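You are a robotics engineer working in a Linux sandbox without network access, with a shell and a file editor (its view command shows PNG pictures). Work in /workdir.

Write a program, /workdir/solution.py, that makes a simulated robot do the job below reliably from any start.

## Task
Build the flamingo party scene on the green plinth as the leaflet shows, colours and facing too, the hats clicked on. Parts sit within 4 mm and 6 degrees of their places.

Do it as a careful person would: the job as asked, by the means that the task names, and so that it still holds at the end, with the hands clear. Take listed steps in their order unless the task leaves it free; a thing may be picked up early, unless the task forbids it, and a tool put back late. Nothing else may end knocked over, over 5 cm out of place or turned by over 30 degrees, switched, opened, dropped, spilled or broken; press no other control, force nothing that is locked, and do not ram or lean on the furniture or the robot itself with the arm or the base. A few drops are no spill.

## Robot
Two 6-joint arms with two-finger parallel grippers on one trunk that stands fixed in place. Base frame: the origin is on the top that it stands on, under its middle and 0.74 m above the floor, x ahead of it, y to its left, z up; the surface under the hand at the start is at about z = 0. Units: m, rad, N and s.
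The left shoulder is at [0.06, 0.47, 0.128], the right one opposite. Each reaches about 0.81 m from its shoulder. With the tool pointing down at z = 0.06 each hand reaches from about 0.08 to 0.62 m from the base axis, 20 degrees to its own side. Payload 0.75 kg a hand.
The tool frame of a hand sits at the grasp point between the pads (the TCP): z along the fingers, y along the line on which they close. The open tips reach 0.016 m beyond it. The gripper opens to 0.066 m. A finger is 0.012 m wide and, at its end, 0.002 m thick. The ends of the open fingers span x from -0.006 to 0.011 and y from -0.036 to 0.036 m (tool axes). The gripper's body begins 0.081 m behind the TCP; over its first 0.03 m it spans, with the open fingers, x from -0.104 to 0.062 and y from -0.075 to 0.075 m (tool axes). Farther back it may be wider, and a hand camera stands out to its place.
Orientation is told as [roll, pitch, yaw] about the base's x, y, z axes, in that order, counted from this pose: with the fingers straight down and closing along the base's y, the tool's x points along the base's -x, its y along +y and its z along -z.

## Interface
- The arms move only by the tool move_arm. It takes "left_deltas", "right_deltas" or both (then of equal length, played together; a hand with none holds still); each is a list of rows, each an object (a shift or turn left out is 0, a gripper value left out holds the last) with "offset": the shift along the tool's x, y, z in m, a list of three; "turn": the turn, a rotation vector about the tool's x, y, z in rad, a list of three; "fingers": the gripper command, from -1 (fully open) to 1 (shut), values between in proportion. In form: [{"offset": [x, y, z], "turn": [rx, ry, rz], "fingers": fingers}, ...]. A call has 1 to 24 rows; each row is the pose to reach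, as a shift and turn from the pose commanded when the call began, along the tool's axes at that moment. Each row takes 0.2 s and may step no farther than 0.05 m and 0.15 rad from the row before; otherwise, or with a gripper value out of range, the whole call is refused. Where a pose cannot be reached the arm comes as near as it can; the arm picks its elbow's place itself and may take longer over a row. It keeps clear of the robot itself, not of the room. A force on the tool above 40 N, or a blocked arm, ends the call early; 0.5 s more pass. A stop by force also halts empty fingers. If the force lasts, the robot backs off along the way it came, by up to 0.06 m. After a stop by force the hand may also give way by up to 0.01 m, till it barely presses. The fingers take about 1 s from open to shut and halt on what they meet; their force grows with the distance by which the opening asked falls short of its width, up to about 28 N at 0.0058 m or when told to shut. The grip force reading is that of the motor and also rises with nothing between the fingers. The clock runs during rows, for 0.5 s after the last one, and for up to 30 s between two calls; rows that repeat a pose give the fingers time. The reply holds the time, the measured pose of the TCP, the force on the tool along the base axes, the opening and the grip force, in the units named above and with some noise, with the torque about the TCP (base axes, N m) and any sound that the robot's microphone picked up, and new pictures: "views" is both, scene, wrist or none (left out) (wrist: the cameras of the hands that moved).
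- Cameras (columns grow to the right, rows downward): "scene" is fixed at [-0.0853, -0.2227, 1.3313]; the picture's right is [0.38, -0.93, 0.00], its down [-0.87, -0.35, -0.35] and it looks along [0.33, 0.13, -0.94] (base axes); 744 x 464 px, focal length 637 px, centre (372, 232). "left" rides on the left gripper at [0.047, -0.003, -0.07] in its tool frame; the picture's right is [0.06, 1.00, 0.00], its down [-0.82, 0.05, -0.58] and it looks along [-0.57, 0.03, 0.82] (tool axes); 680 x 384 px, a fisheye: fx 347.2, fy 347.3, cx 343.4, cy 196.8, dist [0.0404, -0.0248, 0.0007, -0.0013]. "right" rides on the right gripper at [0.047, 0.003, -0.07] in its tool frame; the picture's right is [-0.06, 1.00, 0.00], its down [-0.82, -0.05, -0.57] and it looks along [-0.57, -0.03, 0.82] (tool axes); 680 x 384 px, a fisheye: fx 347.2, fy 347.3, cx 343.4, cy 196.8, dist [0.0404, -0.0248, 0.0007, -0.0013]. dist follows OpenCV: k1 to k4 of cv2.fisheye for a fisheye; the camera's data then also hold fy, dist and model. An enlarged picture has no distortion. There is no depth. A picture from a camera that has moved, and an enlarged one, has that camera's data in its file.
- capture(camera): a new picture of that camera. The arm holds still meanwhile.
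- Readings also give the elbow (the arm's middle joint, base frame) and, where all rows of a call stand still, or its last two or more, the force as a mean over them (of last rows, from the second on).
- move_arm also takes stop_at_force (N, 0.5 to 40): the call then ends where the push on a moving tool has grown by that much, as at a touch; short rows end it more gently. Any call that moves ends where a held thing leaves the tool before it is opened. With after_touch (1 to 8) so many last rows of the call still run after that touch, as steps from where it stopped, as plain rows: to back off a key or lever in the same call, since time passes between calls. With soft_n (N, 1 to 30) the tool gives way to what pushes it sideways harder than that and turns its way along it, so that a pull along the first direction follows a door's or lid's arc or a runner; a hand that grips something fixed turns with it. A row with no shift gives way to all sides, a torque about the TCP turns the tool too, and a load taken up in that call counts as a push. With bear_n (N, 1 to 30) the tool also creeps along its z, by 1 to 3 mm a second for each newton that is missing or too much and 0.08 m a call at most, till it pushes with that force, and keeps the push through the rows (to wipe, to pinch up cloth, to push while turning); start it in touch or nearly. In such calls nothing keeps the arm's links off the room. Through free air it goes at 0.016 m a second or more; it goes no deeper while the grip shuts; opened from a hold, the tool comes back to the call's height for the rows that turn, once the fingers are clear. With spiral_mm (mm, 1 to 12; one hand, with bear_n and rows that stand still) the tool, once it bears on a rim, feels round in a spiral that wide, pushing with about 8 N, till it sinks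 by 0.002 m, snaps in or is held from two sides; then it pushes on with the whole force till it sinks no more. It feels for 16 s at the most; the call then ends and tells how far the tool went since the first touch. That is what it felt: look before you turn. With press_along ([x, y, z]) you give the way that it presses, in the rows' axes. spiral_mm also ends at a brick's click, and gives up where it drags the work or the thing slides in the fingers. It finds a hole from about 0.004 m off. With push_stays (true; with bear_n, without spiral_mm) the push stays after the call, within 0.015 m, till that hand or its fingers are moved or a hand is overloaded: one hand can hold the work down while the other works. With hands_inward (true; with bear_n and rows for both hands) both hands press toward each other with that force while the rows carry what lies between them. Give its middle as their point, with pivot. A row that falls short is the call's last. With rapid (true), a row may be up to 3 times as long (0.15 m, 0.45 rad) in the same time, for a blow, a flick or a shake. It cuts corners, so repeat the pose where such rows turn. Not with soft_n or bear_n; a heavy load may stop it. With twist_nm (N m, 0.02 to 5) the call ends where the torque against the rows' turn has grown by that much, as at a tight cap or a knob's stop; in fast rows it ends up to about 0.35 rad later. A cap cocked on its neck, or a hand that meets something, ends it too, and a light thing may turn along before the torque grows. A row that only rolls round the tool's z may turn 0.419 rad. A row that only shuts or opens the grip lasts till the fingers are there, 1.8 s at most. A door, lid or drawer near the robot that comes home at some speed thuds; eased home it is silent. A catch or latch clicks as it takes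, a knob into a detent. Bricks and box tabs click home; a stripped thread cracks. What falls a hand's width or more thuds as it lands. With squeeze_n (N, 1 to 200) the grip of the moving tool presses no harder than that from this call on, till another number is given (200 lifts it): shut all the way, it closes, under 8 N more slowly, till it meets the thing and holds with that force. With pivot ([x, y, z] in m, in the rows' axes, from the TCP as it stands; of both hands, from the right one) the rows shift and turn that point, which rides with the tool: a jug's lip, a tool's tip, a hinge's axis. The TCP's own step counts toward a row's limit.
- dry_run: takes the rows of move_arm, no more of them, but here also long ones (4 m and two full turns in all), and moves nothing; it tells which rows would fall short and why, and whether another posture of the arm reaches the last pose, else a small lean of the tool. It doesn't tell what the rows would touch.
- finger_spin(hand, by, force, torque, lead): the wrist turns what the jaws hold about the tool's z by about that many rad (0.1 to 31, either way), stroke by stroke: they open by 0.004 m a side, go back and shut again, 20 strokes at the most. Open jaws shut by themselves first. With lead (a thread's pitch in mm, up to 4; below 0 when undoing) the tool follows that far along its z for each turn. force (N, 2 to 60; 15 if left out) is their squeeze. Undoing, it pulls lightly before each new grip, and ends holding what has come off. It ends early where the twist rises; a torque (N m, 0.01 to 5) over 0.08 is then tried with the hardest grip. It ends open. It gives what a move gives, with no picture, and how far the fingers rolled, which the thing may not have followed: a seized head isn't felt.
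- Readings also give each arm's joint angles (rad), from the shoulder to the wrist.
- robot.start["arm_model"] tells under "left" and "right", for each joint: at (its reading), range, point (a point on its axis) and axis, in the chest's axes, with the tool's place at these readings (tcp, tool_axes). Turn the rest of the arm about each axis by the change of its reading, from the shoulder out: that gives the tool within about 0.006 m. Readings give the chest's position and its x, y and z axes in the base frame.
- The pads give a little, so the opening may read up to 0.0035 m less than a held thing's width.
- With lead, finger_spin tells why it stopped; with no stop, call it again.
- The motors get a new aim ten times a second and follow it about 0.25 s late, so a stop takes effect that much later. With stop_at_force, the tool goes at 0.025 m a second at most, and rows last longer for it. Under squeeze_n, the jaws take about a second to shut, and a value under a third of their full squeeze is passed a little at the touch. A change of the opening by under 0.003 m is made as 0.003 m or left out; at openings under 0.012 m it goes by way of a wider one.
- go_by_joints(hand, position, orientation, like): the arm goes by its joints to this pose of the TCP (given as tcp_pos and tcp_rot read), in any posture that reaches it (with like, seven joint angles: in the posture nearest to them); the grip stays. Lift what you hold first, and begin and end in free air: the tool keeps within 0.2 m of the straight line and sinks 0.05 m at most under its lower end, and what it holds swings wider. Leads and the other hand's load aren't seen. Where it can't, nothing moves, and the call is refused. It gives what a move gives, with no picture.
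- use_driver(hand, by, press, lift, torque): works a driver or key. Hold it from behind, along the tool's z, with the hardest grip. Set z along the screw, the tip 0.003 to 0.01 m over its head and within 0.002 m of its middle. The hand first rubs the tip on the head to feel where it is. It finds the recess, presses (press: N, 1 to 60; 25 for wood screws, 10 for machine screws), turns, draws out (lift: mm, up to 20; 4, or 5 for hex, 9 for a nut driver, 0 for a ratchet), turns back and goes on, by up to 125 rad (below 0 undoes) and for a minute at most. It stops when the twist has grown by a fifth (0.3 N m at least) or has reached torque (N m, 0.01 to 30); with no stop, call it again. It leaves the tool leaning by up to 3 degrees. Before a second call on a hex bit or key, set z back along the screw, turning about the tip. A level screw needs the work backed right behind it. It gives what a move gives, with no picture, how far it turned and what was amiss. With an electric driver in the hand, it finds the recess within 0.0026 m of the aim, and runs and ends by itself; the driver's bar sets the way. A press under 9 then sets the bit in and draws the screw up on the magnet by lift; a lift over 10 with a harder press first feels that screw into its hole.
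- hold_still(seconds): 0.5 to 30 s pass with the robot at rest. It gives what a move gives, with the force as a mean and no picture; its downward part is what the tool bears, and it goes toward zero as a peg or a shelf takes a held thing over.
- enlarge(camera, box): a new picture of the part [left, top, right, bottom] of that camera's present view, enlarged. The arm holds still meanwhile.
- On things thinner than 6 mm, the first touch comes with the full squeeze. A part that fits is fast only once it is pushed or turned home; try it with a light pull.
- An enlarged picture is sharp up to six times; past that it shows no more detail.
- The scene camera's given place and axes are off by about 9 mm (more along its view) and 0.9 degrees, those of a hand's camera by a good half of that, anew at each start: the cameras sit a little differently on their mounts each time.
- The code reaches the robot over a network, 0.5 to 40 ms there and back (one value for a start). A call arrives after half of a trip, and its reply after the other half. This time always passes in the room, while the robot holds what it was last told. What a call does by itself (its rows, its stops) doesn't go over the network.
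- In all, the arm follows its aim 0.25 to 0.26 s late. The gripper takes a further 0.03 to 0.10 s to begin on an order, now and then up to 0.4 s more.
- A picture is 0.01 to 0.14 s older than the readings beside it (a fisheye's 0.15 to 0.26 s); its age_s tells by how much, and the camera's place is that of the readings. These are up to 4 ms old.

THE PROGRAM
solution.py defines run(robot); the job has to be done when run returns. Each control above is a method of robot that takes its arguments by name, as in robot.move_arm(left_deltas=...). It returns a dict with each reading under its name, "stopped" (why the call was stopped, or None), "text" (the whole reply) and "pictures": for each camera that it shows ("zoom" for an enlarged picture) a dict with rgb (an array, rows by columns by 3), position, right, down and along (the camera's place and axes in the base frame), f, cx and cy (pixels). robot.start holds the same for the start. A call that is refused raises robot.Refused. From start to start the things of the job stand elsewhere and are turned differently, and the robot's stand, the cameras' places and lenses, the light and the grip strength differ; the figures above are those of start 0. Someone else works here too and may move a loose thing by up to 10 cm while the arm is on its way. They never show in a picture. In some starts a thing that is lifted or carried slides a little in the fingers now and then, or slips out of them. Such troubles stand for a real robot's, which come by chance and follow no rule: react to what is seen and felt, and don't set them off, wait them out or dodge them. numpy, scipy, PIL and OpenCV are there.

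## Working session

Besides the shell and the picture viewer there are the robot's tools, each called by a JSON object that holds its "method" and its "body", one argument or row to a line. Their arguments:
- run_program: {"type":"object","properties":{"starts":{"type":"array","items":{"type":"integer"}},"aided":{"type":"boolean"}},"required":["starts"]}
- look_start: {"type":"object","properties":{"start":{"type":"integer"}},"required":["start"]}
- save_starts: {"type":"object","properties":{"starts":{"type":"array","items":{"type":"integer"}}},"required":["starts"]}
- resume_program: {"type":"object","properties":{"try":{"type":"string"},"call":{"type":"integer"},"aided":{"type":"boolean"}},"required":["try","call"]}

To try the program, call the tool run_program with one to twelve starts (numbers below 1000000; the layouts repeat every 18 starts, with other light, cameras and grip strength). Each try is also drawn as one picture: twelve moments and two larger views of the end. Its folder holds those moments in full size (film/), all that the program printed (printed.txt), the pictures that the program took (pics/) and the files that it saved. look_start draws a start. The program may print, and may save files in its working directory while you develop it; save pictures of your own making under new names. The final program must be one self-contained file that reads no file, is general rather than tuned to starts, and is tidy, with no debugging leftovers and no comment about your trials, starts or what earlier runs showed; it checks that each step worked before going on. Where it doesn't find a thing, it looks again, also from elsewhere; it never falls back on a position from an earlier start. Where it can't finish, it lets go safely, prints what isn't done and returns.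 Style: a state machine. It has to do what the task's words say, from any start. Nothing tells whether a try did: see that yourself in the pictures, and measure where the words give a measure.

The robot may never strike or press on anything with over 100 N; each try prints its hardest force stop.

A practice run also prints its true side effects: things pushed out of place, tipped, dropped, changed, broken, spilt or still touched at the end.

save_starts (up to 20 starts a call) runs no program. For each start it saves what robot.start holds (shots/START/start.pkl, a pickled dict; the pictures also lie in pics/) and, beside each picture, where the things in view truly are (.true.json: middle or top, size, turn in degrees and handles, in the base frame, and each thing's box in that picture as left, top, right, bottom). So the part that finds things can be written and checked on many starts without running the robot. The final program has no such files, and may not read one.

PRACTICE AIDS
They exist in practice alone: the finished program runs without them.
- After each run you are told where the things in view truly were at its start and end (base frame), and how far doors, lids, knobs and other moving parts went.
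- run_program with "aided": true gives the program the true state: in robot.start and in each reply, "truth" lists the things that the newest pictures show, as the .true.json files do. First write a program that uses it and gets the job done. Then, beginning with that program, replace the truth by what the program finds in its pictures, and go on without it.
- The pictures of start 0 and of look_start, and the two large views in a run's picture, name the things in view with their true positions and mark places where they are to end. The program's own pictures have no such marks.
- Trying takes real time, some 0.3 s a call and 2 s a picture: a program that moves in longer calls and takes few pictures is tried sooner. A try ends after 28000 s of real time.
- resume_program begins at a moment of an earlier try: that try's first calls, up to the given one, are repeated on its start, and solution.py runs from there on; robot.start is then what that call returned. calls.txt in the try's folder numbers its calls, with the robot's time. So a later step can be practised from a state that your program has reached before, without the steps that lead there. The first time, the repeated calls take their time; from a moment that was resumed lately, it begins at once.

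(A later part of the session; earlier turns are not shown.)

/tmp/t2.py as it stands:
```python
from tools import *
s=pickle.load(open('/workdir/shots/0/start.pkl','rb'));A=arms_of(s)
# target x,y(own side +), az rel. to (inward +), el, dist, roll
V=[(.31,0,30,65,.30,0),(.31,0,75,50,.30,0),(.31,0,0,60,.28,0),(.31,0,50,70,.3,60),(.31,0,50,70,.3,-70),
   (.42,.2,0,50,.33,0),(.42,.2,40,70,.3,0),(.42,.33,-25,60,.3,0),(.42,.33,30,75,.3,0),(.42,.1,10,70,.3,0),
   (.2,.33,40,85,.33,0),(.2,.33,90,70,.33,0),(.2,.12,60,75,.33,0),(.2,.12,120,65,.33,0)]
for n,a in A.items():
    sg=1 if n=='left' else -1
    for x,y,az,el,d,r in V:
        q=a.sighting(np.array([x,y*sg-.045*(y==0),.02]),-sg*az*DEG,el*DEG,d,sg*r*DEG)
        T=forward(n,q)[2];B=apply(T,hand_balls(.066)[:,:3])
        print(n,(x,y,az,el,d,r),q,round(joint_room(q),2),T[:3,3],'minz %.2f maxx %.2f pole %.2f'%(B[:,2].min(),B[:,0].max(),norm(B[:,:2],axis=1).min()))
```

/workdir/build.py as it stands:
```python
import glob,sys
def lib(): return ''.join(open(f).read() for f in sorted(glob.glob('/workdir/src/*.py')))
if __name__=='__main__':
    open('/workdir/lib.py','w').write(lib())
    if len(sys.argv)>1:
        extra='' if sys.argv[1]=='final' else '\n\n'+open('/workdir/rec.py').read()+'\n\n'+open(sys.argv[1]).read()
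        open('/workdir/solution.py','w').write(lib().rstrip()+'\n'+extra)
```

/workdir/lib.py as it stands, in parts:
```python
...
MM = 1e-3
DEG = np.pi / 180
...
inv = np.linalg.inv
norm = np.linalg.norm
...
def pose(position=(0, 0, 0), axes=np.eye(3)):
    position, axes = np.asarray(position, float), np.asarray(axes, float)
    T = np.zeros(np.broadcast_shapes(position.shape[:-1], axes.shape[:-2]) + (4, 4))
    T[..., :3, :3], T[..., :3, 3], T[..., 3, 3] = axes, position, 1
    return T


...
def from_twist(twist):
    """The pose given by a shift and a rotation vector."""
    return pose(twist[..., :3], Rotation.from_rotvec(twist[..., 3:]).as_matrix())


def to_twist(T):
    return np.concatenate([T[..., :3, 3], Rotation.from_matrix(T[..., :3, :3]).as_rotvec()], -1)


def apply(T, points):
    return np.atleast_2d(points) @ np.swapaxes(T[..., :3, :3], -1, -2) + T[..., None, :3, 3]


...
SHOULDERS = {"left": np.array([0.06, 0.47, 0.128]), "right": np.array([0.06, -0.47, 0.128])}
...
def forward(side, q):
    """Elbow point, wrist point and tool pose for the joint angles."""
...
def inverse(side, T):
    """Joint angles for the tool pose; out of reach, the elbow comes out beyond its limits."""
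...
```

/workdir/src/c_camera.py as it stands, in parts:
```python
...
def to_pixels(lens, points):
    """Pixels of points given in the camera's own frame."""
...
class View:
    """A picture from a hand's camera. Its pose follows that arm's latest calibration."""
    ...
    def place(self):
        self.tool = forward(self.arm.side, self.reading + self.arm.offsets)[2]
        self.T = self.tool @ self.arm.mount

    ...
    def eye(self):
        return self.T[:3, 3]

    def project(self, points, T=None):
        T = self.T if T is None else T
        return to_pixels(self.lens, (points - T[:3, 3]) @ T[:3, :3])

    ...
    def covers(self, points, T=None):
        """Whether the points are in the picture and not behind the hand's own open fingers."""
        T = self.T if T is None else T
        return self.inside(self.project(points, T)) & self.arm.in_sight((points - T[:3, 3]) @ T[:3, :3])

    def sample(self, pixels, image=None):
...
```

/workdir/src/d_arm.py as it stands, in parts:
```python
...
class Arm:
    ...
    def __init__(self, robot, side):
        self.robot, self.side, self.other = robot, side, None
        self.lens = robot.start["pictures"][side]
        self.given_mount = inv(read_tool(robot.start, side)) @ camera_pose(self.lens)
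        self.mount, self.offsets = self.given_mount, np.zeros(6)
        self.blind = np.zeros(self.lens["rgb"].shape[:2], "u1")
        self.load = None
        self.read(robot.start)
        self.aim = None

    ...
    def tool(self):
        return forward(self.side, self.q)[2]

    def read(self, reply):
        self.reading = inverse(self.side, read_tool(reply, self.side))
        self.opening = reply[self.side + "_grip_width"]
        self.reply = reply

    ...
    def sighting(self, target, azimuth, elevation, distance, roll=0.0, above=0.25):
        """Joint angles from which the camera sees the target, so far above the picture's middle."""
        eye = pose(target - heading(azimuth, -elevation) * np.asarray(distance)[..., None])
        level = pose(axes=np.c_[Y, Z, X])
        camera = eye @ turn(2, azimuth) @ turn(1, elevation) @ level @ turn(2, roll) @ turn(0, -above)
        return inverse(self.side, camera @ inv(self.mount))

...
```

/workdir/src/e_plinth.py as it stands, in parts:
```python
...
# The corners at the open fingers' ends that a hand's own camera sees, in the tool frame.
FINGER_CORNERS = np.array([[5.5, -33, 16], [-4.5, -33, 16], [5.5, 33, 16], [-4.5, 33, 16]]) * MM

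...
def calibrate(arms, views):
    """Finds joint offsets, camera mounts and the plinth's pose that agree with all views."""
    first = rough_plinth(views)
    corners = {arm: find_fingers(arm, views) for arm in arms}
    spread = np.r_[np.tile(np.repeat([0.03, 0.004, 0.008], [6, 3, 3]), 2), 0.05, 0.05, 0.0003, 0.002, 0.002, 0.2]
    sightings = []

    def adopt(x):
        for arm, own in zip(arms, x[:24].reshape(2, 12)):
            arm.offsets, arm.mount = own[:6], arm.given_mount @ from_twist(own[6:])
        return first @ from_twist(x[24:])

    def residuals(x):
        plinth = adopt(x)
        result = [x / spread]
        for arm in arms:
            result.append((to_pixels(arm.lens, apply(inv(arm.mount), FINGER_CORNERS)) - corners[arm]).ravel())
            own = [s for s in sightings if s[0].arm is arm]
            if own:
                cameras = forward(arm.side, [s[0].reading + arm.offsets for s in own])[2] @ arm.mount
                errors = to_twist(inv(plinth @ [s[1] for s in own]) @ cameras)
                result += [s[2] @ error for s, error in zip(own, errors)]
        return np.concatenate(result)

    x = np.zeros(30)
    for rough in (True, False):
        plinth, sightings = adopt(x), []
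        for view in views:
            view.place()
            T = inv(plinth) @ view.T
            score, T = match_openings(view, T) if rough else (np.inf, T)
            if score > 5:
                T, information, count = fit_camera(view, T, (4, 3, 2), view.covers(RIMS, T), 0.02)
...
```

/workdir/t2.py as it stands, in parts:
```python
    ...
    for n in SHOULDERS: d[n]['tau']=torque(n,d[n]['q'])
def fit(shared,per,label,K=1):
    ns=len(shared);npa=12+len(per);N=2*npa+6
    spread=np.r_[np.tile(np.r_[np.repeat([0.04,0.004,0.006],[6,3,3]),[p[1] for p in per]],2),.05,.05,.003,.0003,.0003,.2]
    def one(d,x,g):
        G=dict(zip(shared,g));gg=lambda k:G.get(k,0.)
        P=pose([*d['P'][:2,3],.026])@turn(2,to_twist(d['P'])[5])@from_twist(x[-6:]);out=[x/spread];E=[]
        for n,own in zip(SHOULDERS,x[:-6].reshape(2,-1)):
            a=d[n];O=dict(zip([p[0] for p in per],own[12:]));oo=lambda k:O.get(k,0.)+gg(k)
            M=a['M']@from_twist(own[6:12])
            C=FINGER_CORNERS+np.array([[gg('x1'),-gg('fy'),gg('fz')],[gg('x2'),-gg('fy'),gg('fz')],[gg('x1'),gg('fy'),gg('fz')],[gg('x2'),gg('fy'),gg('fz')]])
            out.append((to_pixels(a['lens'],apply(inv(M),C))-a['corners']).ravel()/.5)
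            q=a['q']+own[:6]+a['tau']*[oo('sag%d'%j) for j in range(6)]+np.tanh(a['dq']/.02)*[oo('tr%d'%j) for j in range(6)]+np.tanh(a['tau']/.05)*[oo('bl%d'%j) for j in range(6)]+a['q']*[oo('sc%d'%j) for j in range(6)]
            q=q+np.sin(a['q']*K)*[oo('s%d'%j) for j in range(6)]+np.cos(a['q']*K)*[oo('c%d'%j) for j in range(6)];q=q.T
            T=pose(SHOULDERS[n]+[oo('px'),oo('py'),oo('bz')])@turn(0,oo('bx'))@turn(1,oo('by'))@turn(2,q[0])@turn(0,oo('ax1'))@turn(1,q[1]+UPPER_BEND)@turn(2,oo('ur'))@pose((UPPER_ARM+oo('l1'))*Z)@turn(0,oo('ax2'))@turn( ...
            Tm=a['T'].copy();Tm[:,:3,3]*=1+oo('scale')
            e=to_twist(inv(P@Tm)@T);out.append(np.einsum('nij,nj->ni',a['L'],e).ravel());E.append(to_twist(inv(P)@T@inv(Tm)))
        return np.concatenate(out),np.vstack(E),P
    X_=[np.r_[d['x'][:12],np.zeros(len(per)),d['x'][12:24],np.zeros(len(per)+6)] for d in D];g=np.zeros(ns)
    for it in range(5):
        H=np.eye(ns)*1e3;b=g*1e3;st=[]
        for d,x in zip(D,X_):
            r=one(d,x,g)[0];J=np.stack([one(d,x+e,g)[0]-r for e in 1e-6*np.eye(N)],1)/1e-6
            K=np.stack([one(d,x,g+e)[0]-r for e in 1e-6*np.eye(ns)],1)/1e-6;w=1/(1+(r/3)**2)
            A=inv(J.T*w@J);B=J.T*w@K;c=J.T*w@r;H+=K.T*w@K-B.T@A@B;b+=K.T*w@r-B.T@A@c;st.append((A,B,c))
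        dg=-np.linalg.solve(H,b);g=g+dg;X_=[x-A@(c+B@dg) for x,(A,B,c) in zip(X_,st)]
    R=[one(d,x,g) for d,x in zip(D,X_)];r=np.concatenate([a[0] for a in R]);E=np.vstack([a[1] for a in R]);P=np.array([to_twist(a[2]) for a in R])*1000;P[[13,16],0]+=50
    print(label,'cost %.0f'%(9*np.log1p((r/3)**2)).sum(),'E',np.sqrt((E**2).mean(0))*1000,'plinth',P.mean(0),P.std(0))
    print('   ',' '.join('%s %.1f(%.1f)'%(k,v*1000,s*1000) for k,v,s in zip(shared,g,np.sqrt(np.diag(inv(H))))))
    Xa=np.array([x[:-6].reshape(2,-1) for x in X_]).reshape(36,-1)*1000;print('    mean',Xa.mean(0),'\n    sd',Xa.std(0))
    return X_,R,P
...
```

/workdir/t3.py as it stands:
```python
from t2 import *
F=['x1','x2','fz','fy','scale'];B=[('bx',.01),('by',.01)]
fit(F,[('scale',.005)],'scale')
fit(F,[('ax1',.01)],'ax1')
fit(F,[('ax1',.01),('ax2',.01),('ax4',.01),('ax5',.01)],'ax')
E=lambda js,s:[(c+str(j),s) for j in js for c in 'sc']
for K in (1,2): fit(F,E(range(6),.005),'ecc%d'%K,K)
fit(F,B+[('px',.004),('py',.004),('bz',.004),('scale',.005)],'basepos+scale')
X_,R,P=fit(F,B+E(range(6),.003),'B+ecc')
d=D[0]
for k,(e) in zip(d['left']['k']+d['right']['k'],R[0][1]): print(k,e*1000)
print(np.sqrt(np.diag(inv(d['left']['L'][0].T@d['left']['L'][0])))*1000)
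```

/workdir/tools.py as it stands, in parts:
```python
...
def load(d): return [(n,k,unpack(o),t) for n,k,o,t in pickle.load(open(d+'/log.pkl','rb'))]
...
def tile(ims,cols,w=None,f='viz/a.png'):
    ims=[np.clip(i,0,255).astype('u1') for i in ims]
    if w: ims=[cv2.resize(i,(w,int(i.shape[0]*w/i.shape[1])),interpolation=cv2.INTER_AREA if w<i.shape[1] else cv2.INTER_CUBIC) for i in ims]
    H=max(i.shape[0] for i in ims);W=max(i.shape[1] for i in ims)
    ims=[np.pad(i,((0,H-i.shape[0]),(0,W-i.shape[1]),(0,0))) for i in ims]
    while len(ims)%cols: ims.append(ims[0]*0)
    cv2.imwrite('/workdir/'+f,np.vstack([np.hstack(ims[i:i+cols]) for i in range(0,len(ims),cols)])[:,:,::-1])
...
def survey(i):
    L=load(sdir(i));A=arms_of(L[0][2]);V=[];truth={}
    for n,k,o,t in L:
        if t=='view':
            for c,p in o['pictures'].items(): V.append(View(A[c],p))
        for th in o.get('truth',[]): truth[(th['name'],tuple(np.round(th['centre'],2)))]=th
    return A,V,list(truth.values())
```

```bash
cd /workdir && sed -i "s/a\['q'\]\*K/a['q']*KK/g; s/label,K=1/label,KK=1/" t2.py && time python3 t3.py | grep -v "  mean"
```

```text
scale cost 4372 E [0.4 0.6 0.5 1.6 2.9 1.3] plinth [312.5 -44.5  26.6   0.2  -0.4   3.6] [3.8 1.7 1.2 0.9 1.2 4.6]
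    x1 2.5(0.2) x2 2.6(0.2) fz -0.5(0.4) fy 0.2(0.2) scale 1.2(0.8)
    sd [14.5  5.8  5.7 40.9 22.1 41.   3.1  3.4  5.1  5.9  5.7  4.5  1.9]
ax1 cost 4303 E [0.4 0.6 0.5 1.6 2.8 1.3] plinth [312.2 -44.6  26.8  -0.   -0.4   3.5] [3.9 1.6 0.9 0.3 0.9 4.4]
    x1 2.5(0.2) x2 2.7(0.2) fz -0.7(0.4) fy 0.2(0.2) scale 0.8(0.1)
    sd [13.9  6.   5.5 38.8 22.2 41.1  3.1  3.4  5.1  6.   5.7  4.5  4.1]
ax cost 4150 E [0.4 0.6 0.5 1.6 2.8 1.2] plinth [312.1 -44.6  26.9  -0.   -0.3   3.5] [4.  1.6 1.  0.3 0.9 4.4]
    x1 2.6(0.2) x2 2.8(0.2) fz -0.8(0.4) fy 0.2(0.2) scale 0.6(0.1)
    sd [14.   5.8  5.4 39.3 22.3 41.1  3.1  3.4  5.1  6.   5.7  4.5  4.7  1.   1.3  2. ]
ecc1 cost 3843 E [0.4 0.6 0.5 1.5 2.9 1.2] plinth [312.6 -44.6  26.8   0.1  -0.4   3.4] [3.9 1.8 1.3 0.5 1.2 4.4]
    x1 2.1(0.2) x2 2.3(0.3) fz 0.0(0.5) fy 0.5(0.2) scale 1.0(0.2)
    sd [15.1  7.2  7.1 41.2 22.2 40.9  3.1  3.4  5.1  5.9  5.7  4.5  2.3  2.2  1.7  2.1  2.8  1.7  1.7  1.6  1.8  1.3  0.8  1.5]
ecc2 cost 3740 E [0.4 0.6 0.5 1.6 2.9 1.2] plinth [312.6 -44.5  27.    0.1  -0.3   3.5] [3.9 1.7 1.3 0.5 1.1 4.5]
    x1 2.3(0.2) x2 2.4(0.3) fz -0.2(0.5) fy 0.4(0.2) scale 1.2(0.2)
    sd [14.9  7.4  6.8 41.8 22.5 40.9  3.1  3.4  5.1  5.9  5.7  4.5  1.5  1.1  1.2  1.4  1.1  1.5  1.1  2.3  0.9  2.1  0.6  0.6]
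basepos+scale cost 3150 E [0.4 0.6 0.4 1.3 2.  1.2] plinth [312.4 -44.9  26.1   0.   -0.    3.1] [3.9 2.  0.4 0.  0.  4.4]
    x1 2.3(0.2) x2 2.4(0.3) fz -0.0(0.5) fy 0.4(0.2) scale 1.3(0.8)
    sd [13.3  6.   5.8 39.7 22.1 41.   3.2  3.4  5.1  6.   5.6  4.4  3.5  5.4  0.2  1.1  0.8  1.3]
B+ecc cost 3065 E [0.3 0.6 0.4 1.4 2.  1.2] plinth [312.5 -44.8  26.7  -0.1   0.    3.3] [3.8 1.8 1.1 0.1 0.  4.5]
    x1 2.3(0.2) x2 2.5(0.3) fz -0.3(0.5) fy 0.4(0.2) scale 1.0(0.2)
    sd [14.   7.3  6.5 39.7 22.2 41.   3.2  3.4  5.1  6.   5.6  4.5  3.2  5.3  1.3  1.6  1.4  0.9  1.2  1.7  1.2  0.5  0.7  1.2  0.7  1.3]
0 [ 0.4 -0.3  0.4 -0.   0.5 -0.5]
1 [-0.1  0.5 -0.5 -0.2  0.1  0.5]
2 [ 0.2  0.3 -0.2 -1.5  2.3 -0.3]
3 [ 0.  -0.3  0.4  2.   1.1  0.9]
4 [-0.1 -0.1 -0.  -0.1  0.2  0.1]
5 [-0.4 -0.1 -0.1 -1.5 -0.9  0.5]
6 [-0.3  0.1 -0.9 -0.8 -1.7 -1.9]
8 [ 0.1  0.4  0.7  0.2 -1.7  0.7]
9 [ 0.1 -0.2  0.4 -1.3 -1.7 -0.5]
10 [-0.4 -0.   0.1  2.4  0.3 -0.7]
11 [ 0.  -0.1  0.1 -0.5  0.8 -0.5]
13 [0.1 2.5 1.  2.8 0.1 0.5]
0 [-0.1 -0.2  0.1 -0.3 -0.5 -1.1]
1 [ 0.   0.2  0.2 -1.8 -2.5  0.1]
2 [ 0.2  0.3 -0.4 -0.3 -2.3 -0.2]
3 [-1.3 -0.5 -0.8 -2.4 -4.3  8.6]
4 [ 0.4  0.3 -0.2 -1.6  0.9 -1.2]
5 [ 0.1 -0.2  0.5 -1.8  3.6 -0.6]
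6 [ 0.3  0.5 -0.5  0.7  2.1  0.6]
8 [ 0.  -0.7  0.5 -3.4  0.8  1.2]
9 [-0.3  0.2  0.  -1.4  1.2  0.6]
10 [-0.4 -0.1  0.2  2.9 -0.7  1.2]
11 [-0.1 -0.2  0.4  1.1  1.5 -0.1]
12 [ 0.  -0.1  0.   0.2  1.8  0.7]
13 [ 0.2 -1.3  0.5 -0.3  0.  -0.5]
[0.4 0.4 0.2 1.1 1.2 1.3]
real	0m27.810s
user	0m27.857s
sys	0m0.049s
```

```bash
cd /workdir && python3 - <<'EOF'
p='/workdir/src/e_plinth.py';s=open(p).read()
s=s.replace("np.array([[5.5, -33, 16], [-4.5, -33, 16], [5.5, 33, 16], [-4.5, 33, 16]]) * MM","np.array([[7.8, -33.3, 16], [-2, -33.3, 16], [7.8, 33.3, 16], [-2, 33.3, 16]]) * MM")
s=s.replace('''    spread = np.r_[np.tile(np.repeat([0.03, 0.004, 0.008], [6, 3, 3]), 2), 0.05, 0.05, 0.0003, 0.002, 0.002, 0.2]
''','''    per_arm = np.r_[15, 8, 8, 40, 30, 40, [4] * 3, [6] * 3, 1.5, 1.5, 1, 6, 6, 1]
    spread = np.r_[per_arm, per_arm, 50, 50, 0.3, 0.3, 0.3, 200] / 1000
''')
s=s.replace('''        for arm, own in zip(arms, x[:24].reshape(2, 12)):
            arm.offsets, arm.mount = own[:6], arm.given_mount @ from_twist(own[6:])
        return first @ from_twist(x[24:])''','''        for arm, own in zip(arms, x[:-6].reshape(2, 3, 6)):
            foot = pose(SHOULDERS[arm.side])
            arm.offsets, arm.mount = own[0], arm.given_mount @ from_twist(own[1])
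            arm.base = foot @ from_twist(own[2]) @ inv(foot)
        return first @ from_twist(x[-6:])''')
s=s.replace("result.append((to_pixels(arm.lens, apply(inv(arm.mount), FINGER_CORNERS)) - corners[arm]).ravel())","result.append(2 * (to_pixels(arm.lens, apply(inv(arm.mount), FINGER_CORNERS)) - corners[arm]).ravel())")
s=s.replace("forward(arm.side, [s[0].reading + arm.offsets for s in own])[2] @ arm.mount","arm.tool_at([s[0].reading + arm.offsets for s in own]) @ arm.mount")
s=s.replace("x = np.zeros(30)","x = np.zeros(len(spread))").replace("Finds joint offsets, camera mounts and the plinth's pose that agree with all views.","Finds the arms' joint offsets, camera mounts and bases, and the plinth's pose, from the views.")
open(p,'w').write(s)
p='/workdir/src/c_camera.py';s=open(p).read()
s=s.replace("forward(self.arm.side, self.reading + self.arm.offsets)[2]","self.arm.tool_at(self.reading + self.arm.offsets)")
open(p,'w').write(s)
p='/workdir/src/d_arm.py';s=open(p).read()
s=s.replace("self.mount, self.offsets = self.given_mount, np.zeros(6)","self.mount, self.offsets, self.base = self.given_mount, np.zeros(6), np.eye(4)")
s=s.replace('''        return forward(self.side, self.q)[2]
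''','''        return self.tool_at(self.q)

    def tool_at(self, q):
        return self.base @ forward(self.side, q)[2]

    def joints_for(self, T):
        return inverse(self.side, inv(self.base) @ T)
''').replace("return inverse(self.side, camera @ inv(self.mount))","return self.joints_for(camera @ inv(self.mount))")
open(p,'w').write(s)
EOF
cat >> tools.py <<'EOF'
def calibrated(i):
    A,V,truth=survey(i);f='/workdir/cache/cal%d.pkl'%i
    if not os.path.exists(f):
        os.makedirs('/workdir/cache',exist_ok=True);P=calibrate(list(A.values()),V)
        pickle.dump((P,{n:(a.offsets,a.mount,a.base,a.blind) for n,a in A.items()}),open(f,'wb'))
    P,C=pickle.load(open(f,'rb'))
    for n,a in A.items(): a.offsets,a.mount,a.base,a.blind=C[n]
    for v in V: v.place()
    return A,V,P,truth
def mosaic(V,O,U,W,ur,wr,s=1.):
    w,u=np.meshgrid(np.arange(wr[1],wr[0],-s),np.arange(ur[0],ur[1],s),indexing='ij')
    Xs=O+(u[...,None]*U+w[...,None]*W)*MM;st=[]
    for v in V:
        c=v.sample(v.project(Xs));c[~v.covers(Xs)|(norm(Xs-v.eye,axis=-1)>.5)]=np.nan;st.append(c.astype('f2'))
    st=np.sort(np.array(st),0);n=np.isfinite(st).sum(0)
    return np.nan_to_num(np.take_along_axis(st,(np.maximum(n-1,0)//2)[None],0)[0].astype('f4'))
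EOF
cat > t.py <<'EOF'
from tools import *
ims=[]
for i in range(18):
    A,V,P,_=calibrated(i);print(i,to_twist(P)*1000)
    im=mosaic(V,np.r_[P[:2,3],.014],-P[:3,1],P[:3,0],(-520,480),(-260,280),2.)
    im=np.ascontiguousarray(im.astype('u1'));cv2.putText(im,str(i),(5,20),0,.7,(255,0,0),2);ims.append(im)
tile(ims,3)
EOF
time python3 t.py
```

```text
0 [309.91 -45.47  26.1    0.01   0.02   6.83]
1 [315.72 -44.39  26.03   0.02   0.     4.57]
2 [313.07 -40.09  26.05  -0.06   0.04  13.39]
3 [317.75 -44.46  26.    -0.02  -0.    -5.97]
4 [313.33 -44.92  26.06  -0.04   0.03   2.29]
5 [309.55 -44.25  25.99   0.02   0.     6.99]
6 [308.51 -45.68  25.95  -0.06  -0.04   2.85]
7 [310.8  -47.02  26.01   0.04  -0.02  -1.44]
8 [312.74 -44.98  26.11   0.01   0.03   8.56]
9 [312.69 -47.31  26.07   0.01   0.03   2.61]
10 [304.9  -42.72  25.96  -0.02  -0.01   8.13]
11 [306.64 -45.23  26.14   0.02   0.04  -0.96]
12 [310.18 -46.3   25.99  -0.03  -0.01  -1.13]
13 [264.03 -44.71  26.02  -0.02   0.01   1.48]
14 [315.84 -45.13  26.01   0.03   0.02   4.6 ]
15 [313.8  -48.31  26.14   0.01   0.03   1.12]
16 [271.08 -43.78  25.92  -0.01  -0.04   1.79]
17 [311.07 -42.99  25.95   0.01  -0.04   2.15]
real	1m18.400s
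user	1m29.853s
sys	0m1.171s
```

View /workdir/viz/a.png

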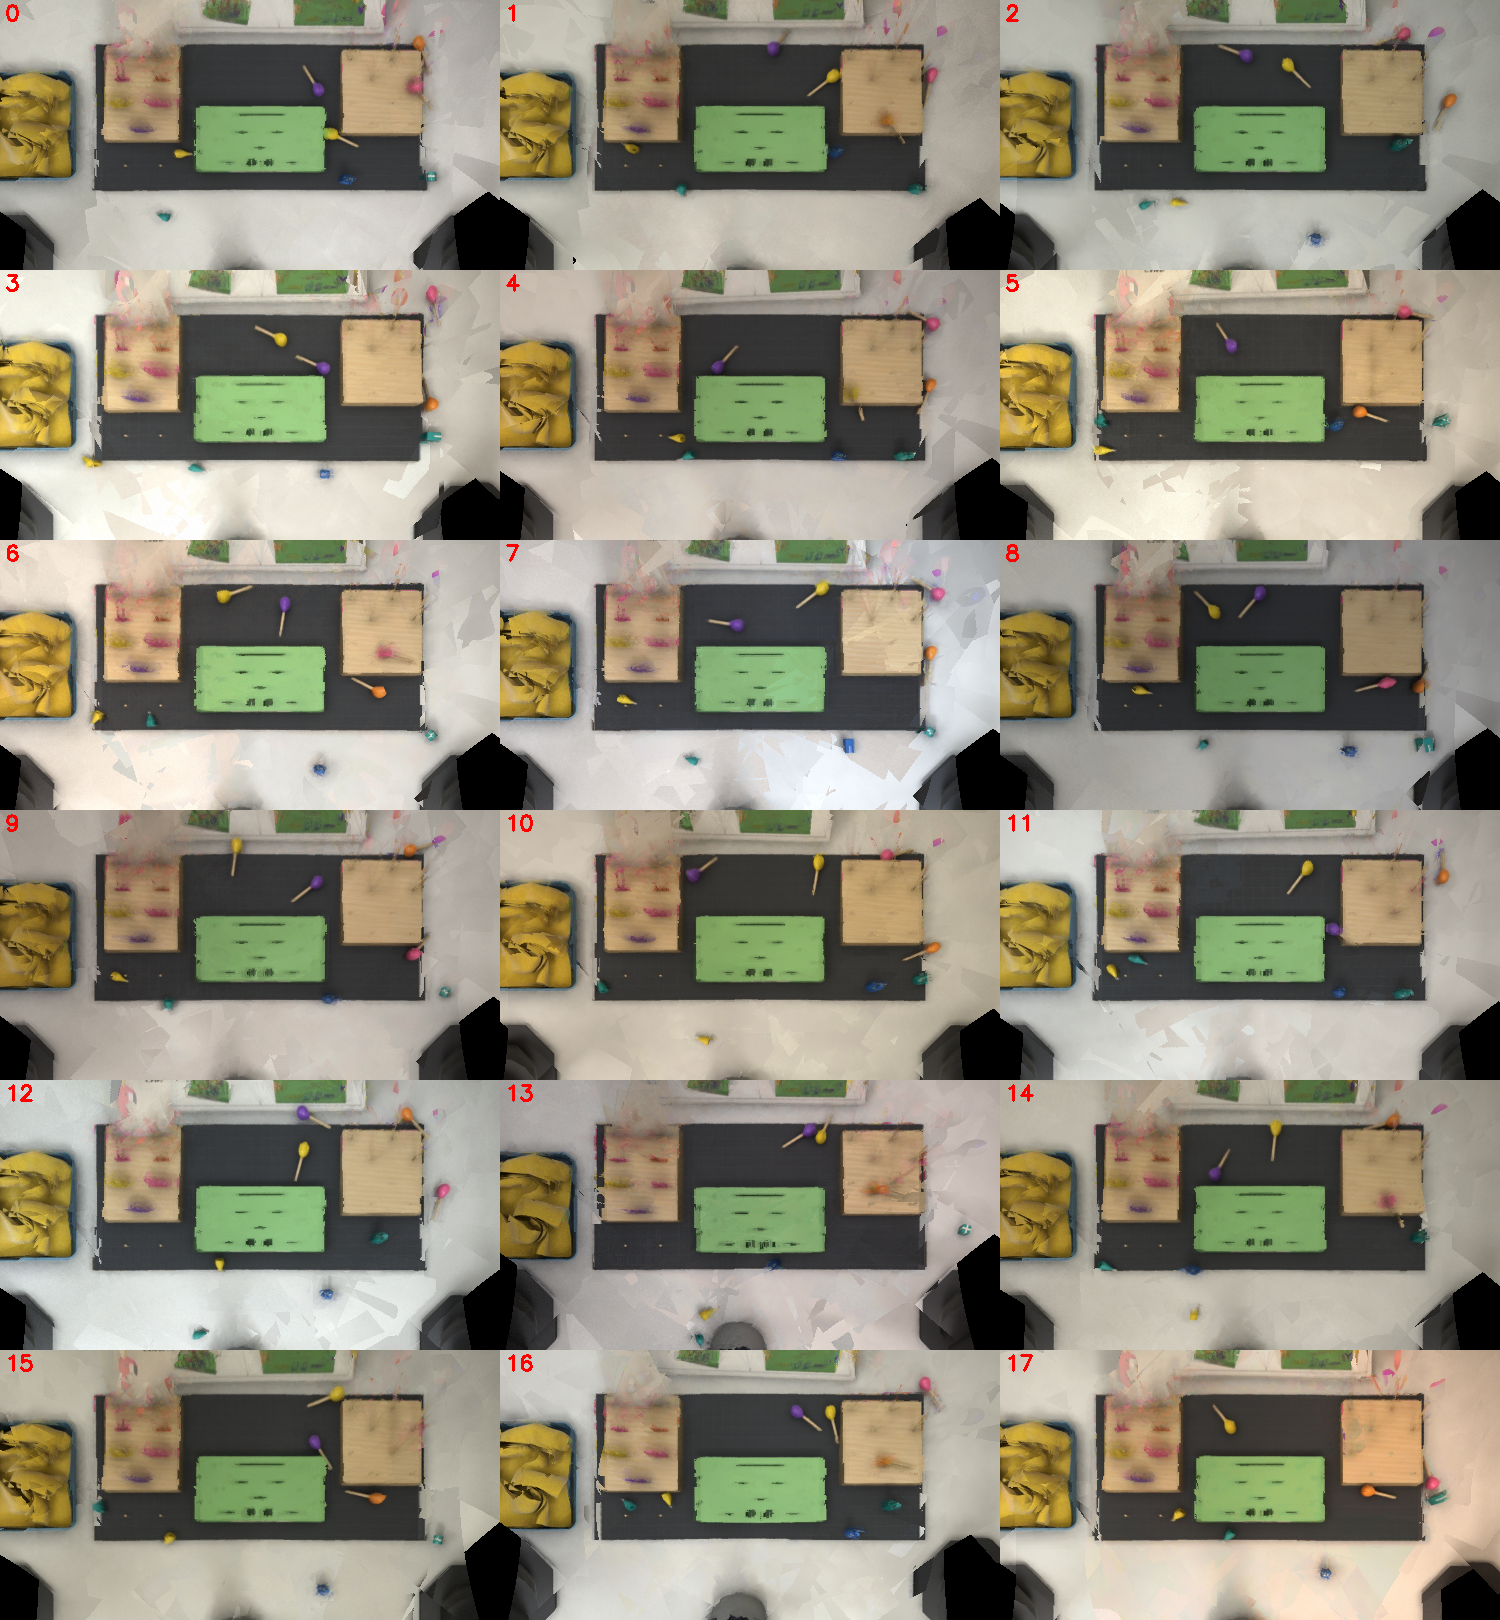

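```bash
cd /workdir
cat >> tools.py <<'EOF'
def grid(im,ur,wr,s,g=10,lab=2):
    im=np.ascontiguousarray(np.clip(im,0,255).astype('u1'));ov=im.copy()
    for a in range(int(np.ceil(ur[0]/g))*g,int(ur[1])+1,g):
        x=int(round((a-ur[0])/s));cv2.line(ov,(x,0),(x,9999),(0,255,255),1)
        if a%(lab*g)==0:[cv2.putText(i,str(a),(x+1,12),0,.4,(255,0,0)) for i in (im,ov)]
    for a in range(int(np.ceil(wr[0]/g))*g,int(wr[1])+1,g):
        y=int(round((wr[1]-a)/s));cv2.line(ov,(0,y),(9999,y),(0,255,255),1)
        if a%(lab*g)==0:[cv2.putText(i,str(a),(1,y-1),0,.4,(255,0,0)) for i in (im,ov)]
    return cv2.addWeighted(im,.75,ov,.25,0)
def rect(V,O,U,W,ur,wr,s,g=10,gam=1): return grid(255*(mosaic(V,np.array(O),np.array(U),np.array(W),ur,wr,s)/255)**gam,ur,wr,s,g)
def zooms(d,A): return [View(A[k['camera']],o['pictures']['zoom']) for n,k,o,t in load(d) if n=='enlarge']
EOF
cat > t.py <<'EOF'
from tools import *
A,V,P,tr=calibrated(0)
o=np.r_[P[:2,3],0]
a=rect(V,o+.022*Z,-P[:3,1],P[:3,0],(-400,380),(-160,220),.55,20)
print(P)
tile([a],1)
# leaflet plane sweep
best=[]
for x0 in np.arange(.17,.26,.004):
  for lean in np.arange(8,26,2)*DEG:
    u,w=np.meshgrid(np.arange(-.2,.1,.003),np.arange(.02,.25,.003));Xs=o+(x0+w*np.sin(lean))[...,None]*P[:3,0]+u[...,None]*P[:3,1]+(w*np.cos(lean))[...,None]*Z
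    S=[]
    for v in V[:10]:
        c=v.sample(v.project(Xs))[...,2];c[~v.covers(Xs)]=np.nan;S.append(c)
    S=np.array(S);k=np.isfinite(S).sum(0)>2;best.append((np.nanstd(S[:,k],0).mean(),x0,lean))
best.sort();print(np.array(best[:5])*[1,1000,1/DEG]);_,x0,lean=best[0]
b=rect(V,o+x0*P[:3,0],-P[:3,1],np.sin(lean)*P[:3,0]+np.cos(lean)*Z,(-400,380),(-40,420),.55*2,20)
tile([a,b],1)
EOF
time python3 t.py
```

```text
[[ 1.   -0.01  0.    0.31]
 [ 0.01  1.   -0.   -0.05]
 [-0.    0.    1.    0.03]
 [ 0.    0.    0.    1.  ]]
[[ 12.96 234.    24.  ]
 [ 13.02 230.    24.  ]
 [ 13.64 238.    22.  ]
 [ 13.74 234.    22.  ]
 [ 13.87 238.    24.  ]]
real	0m20.342s
user	0m19.398s
sys	0m1.163s
```

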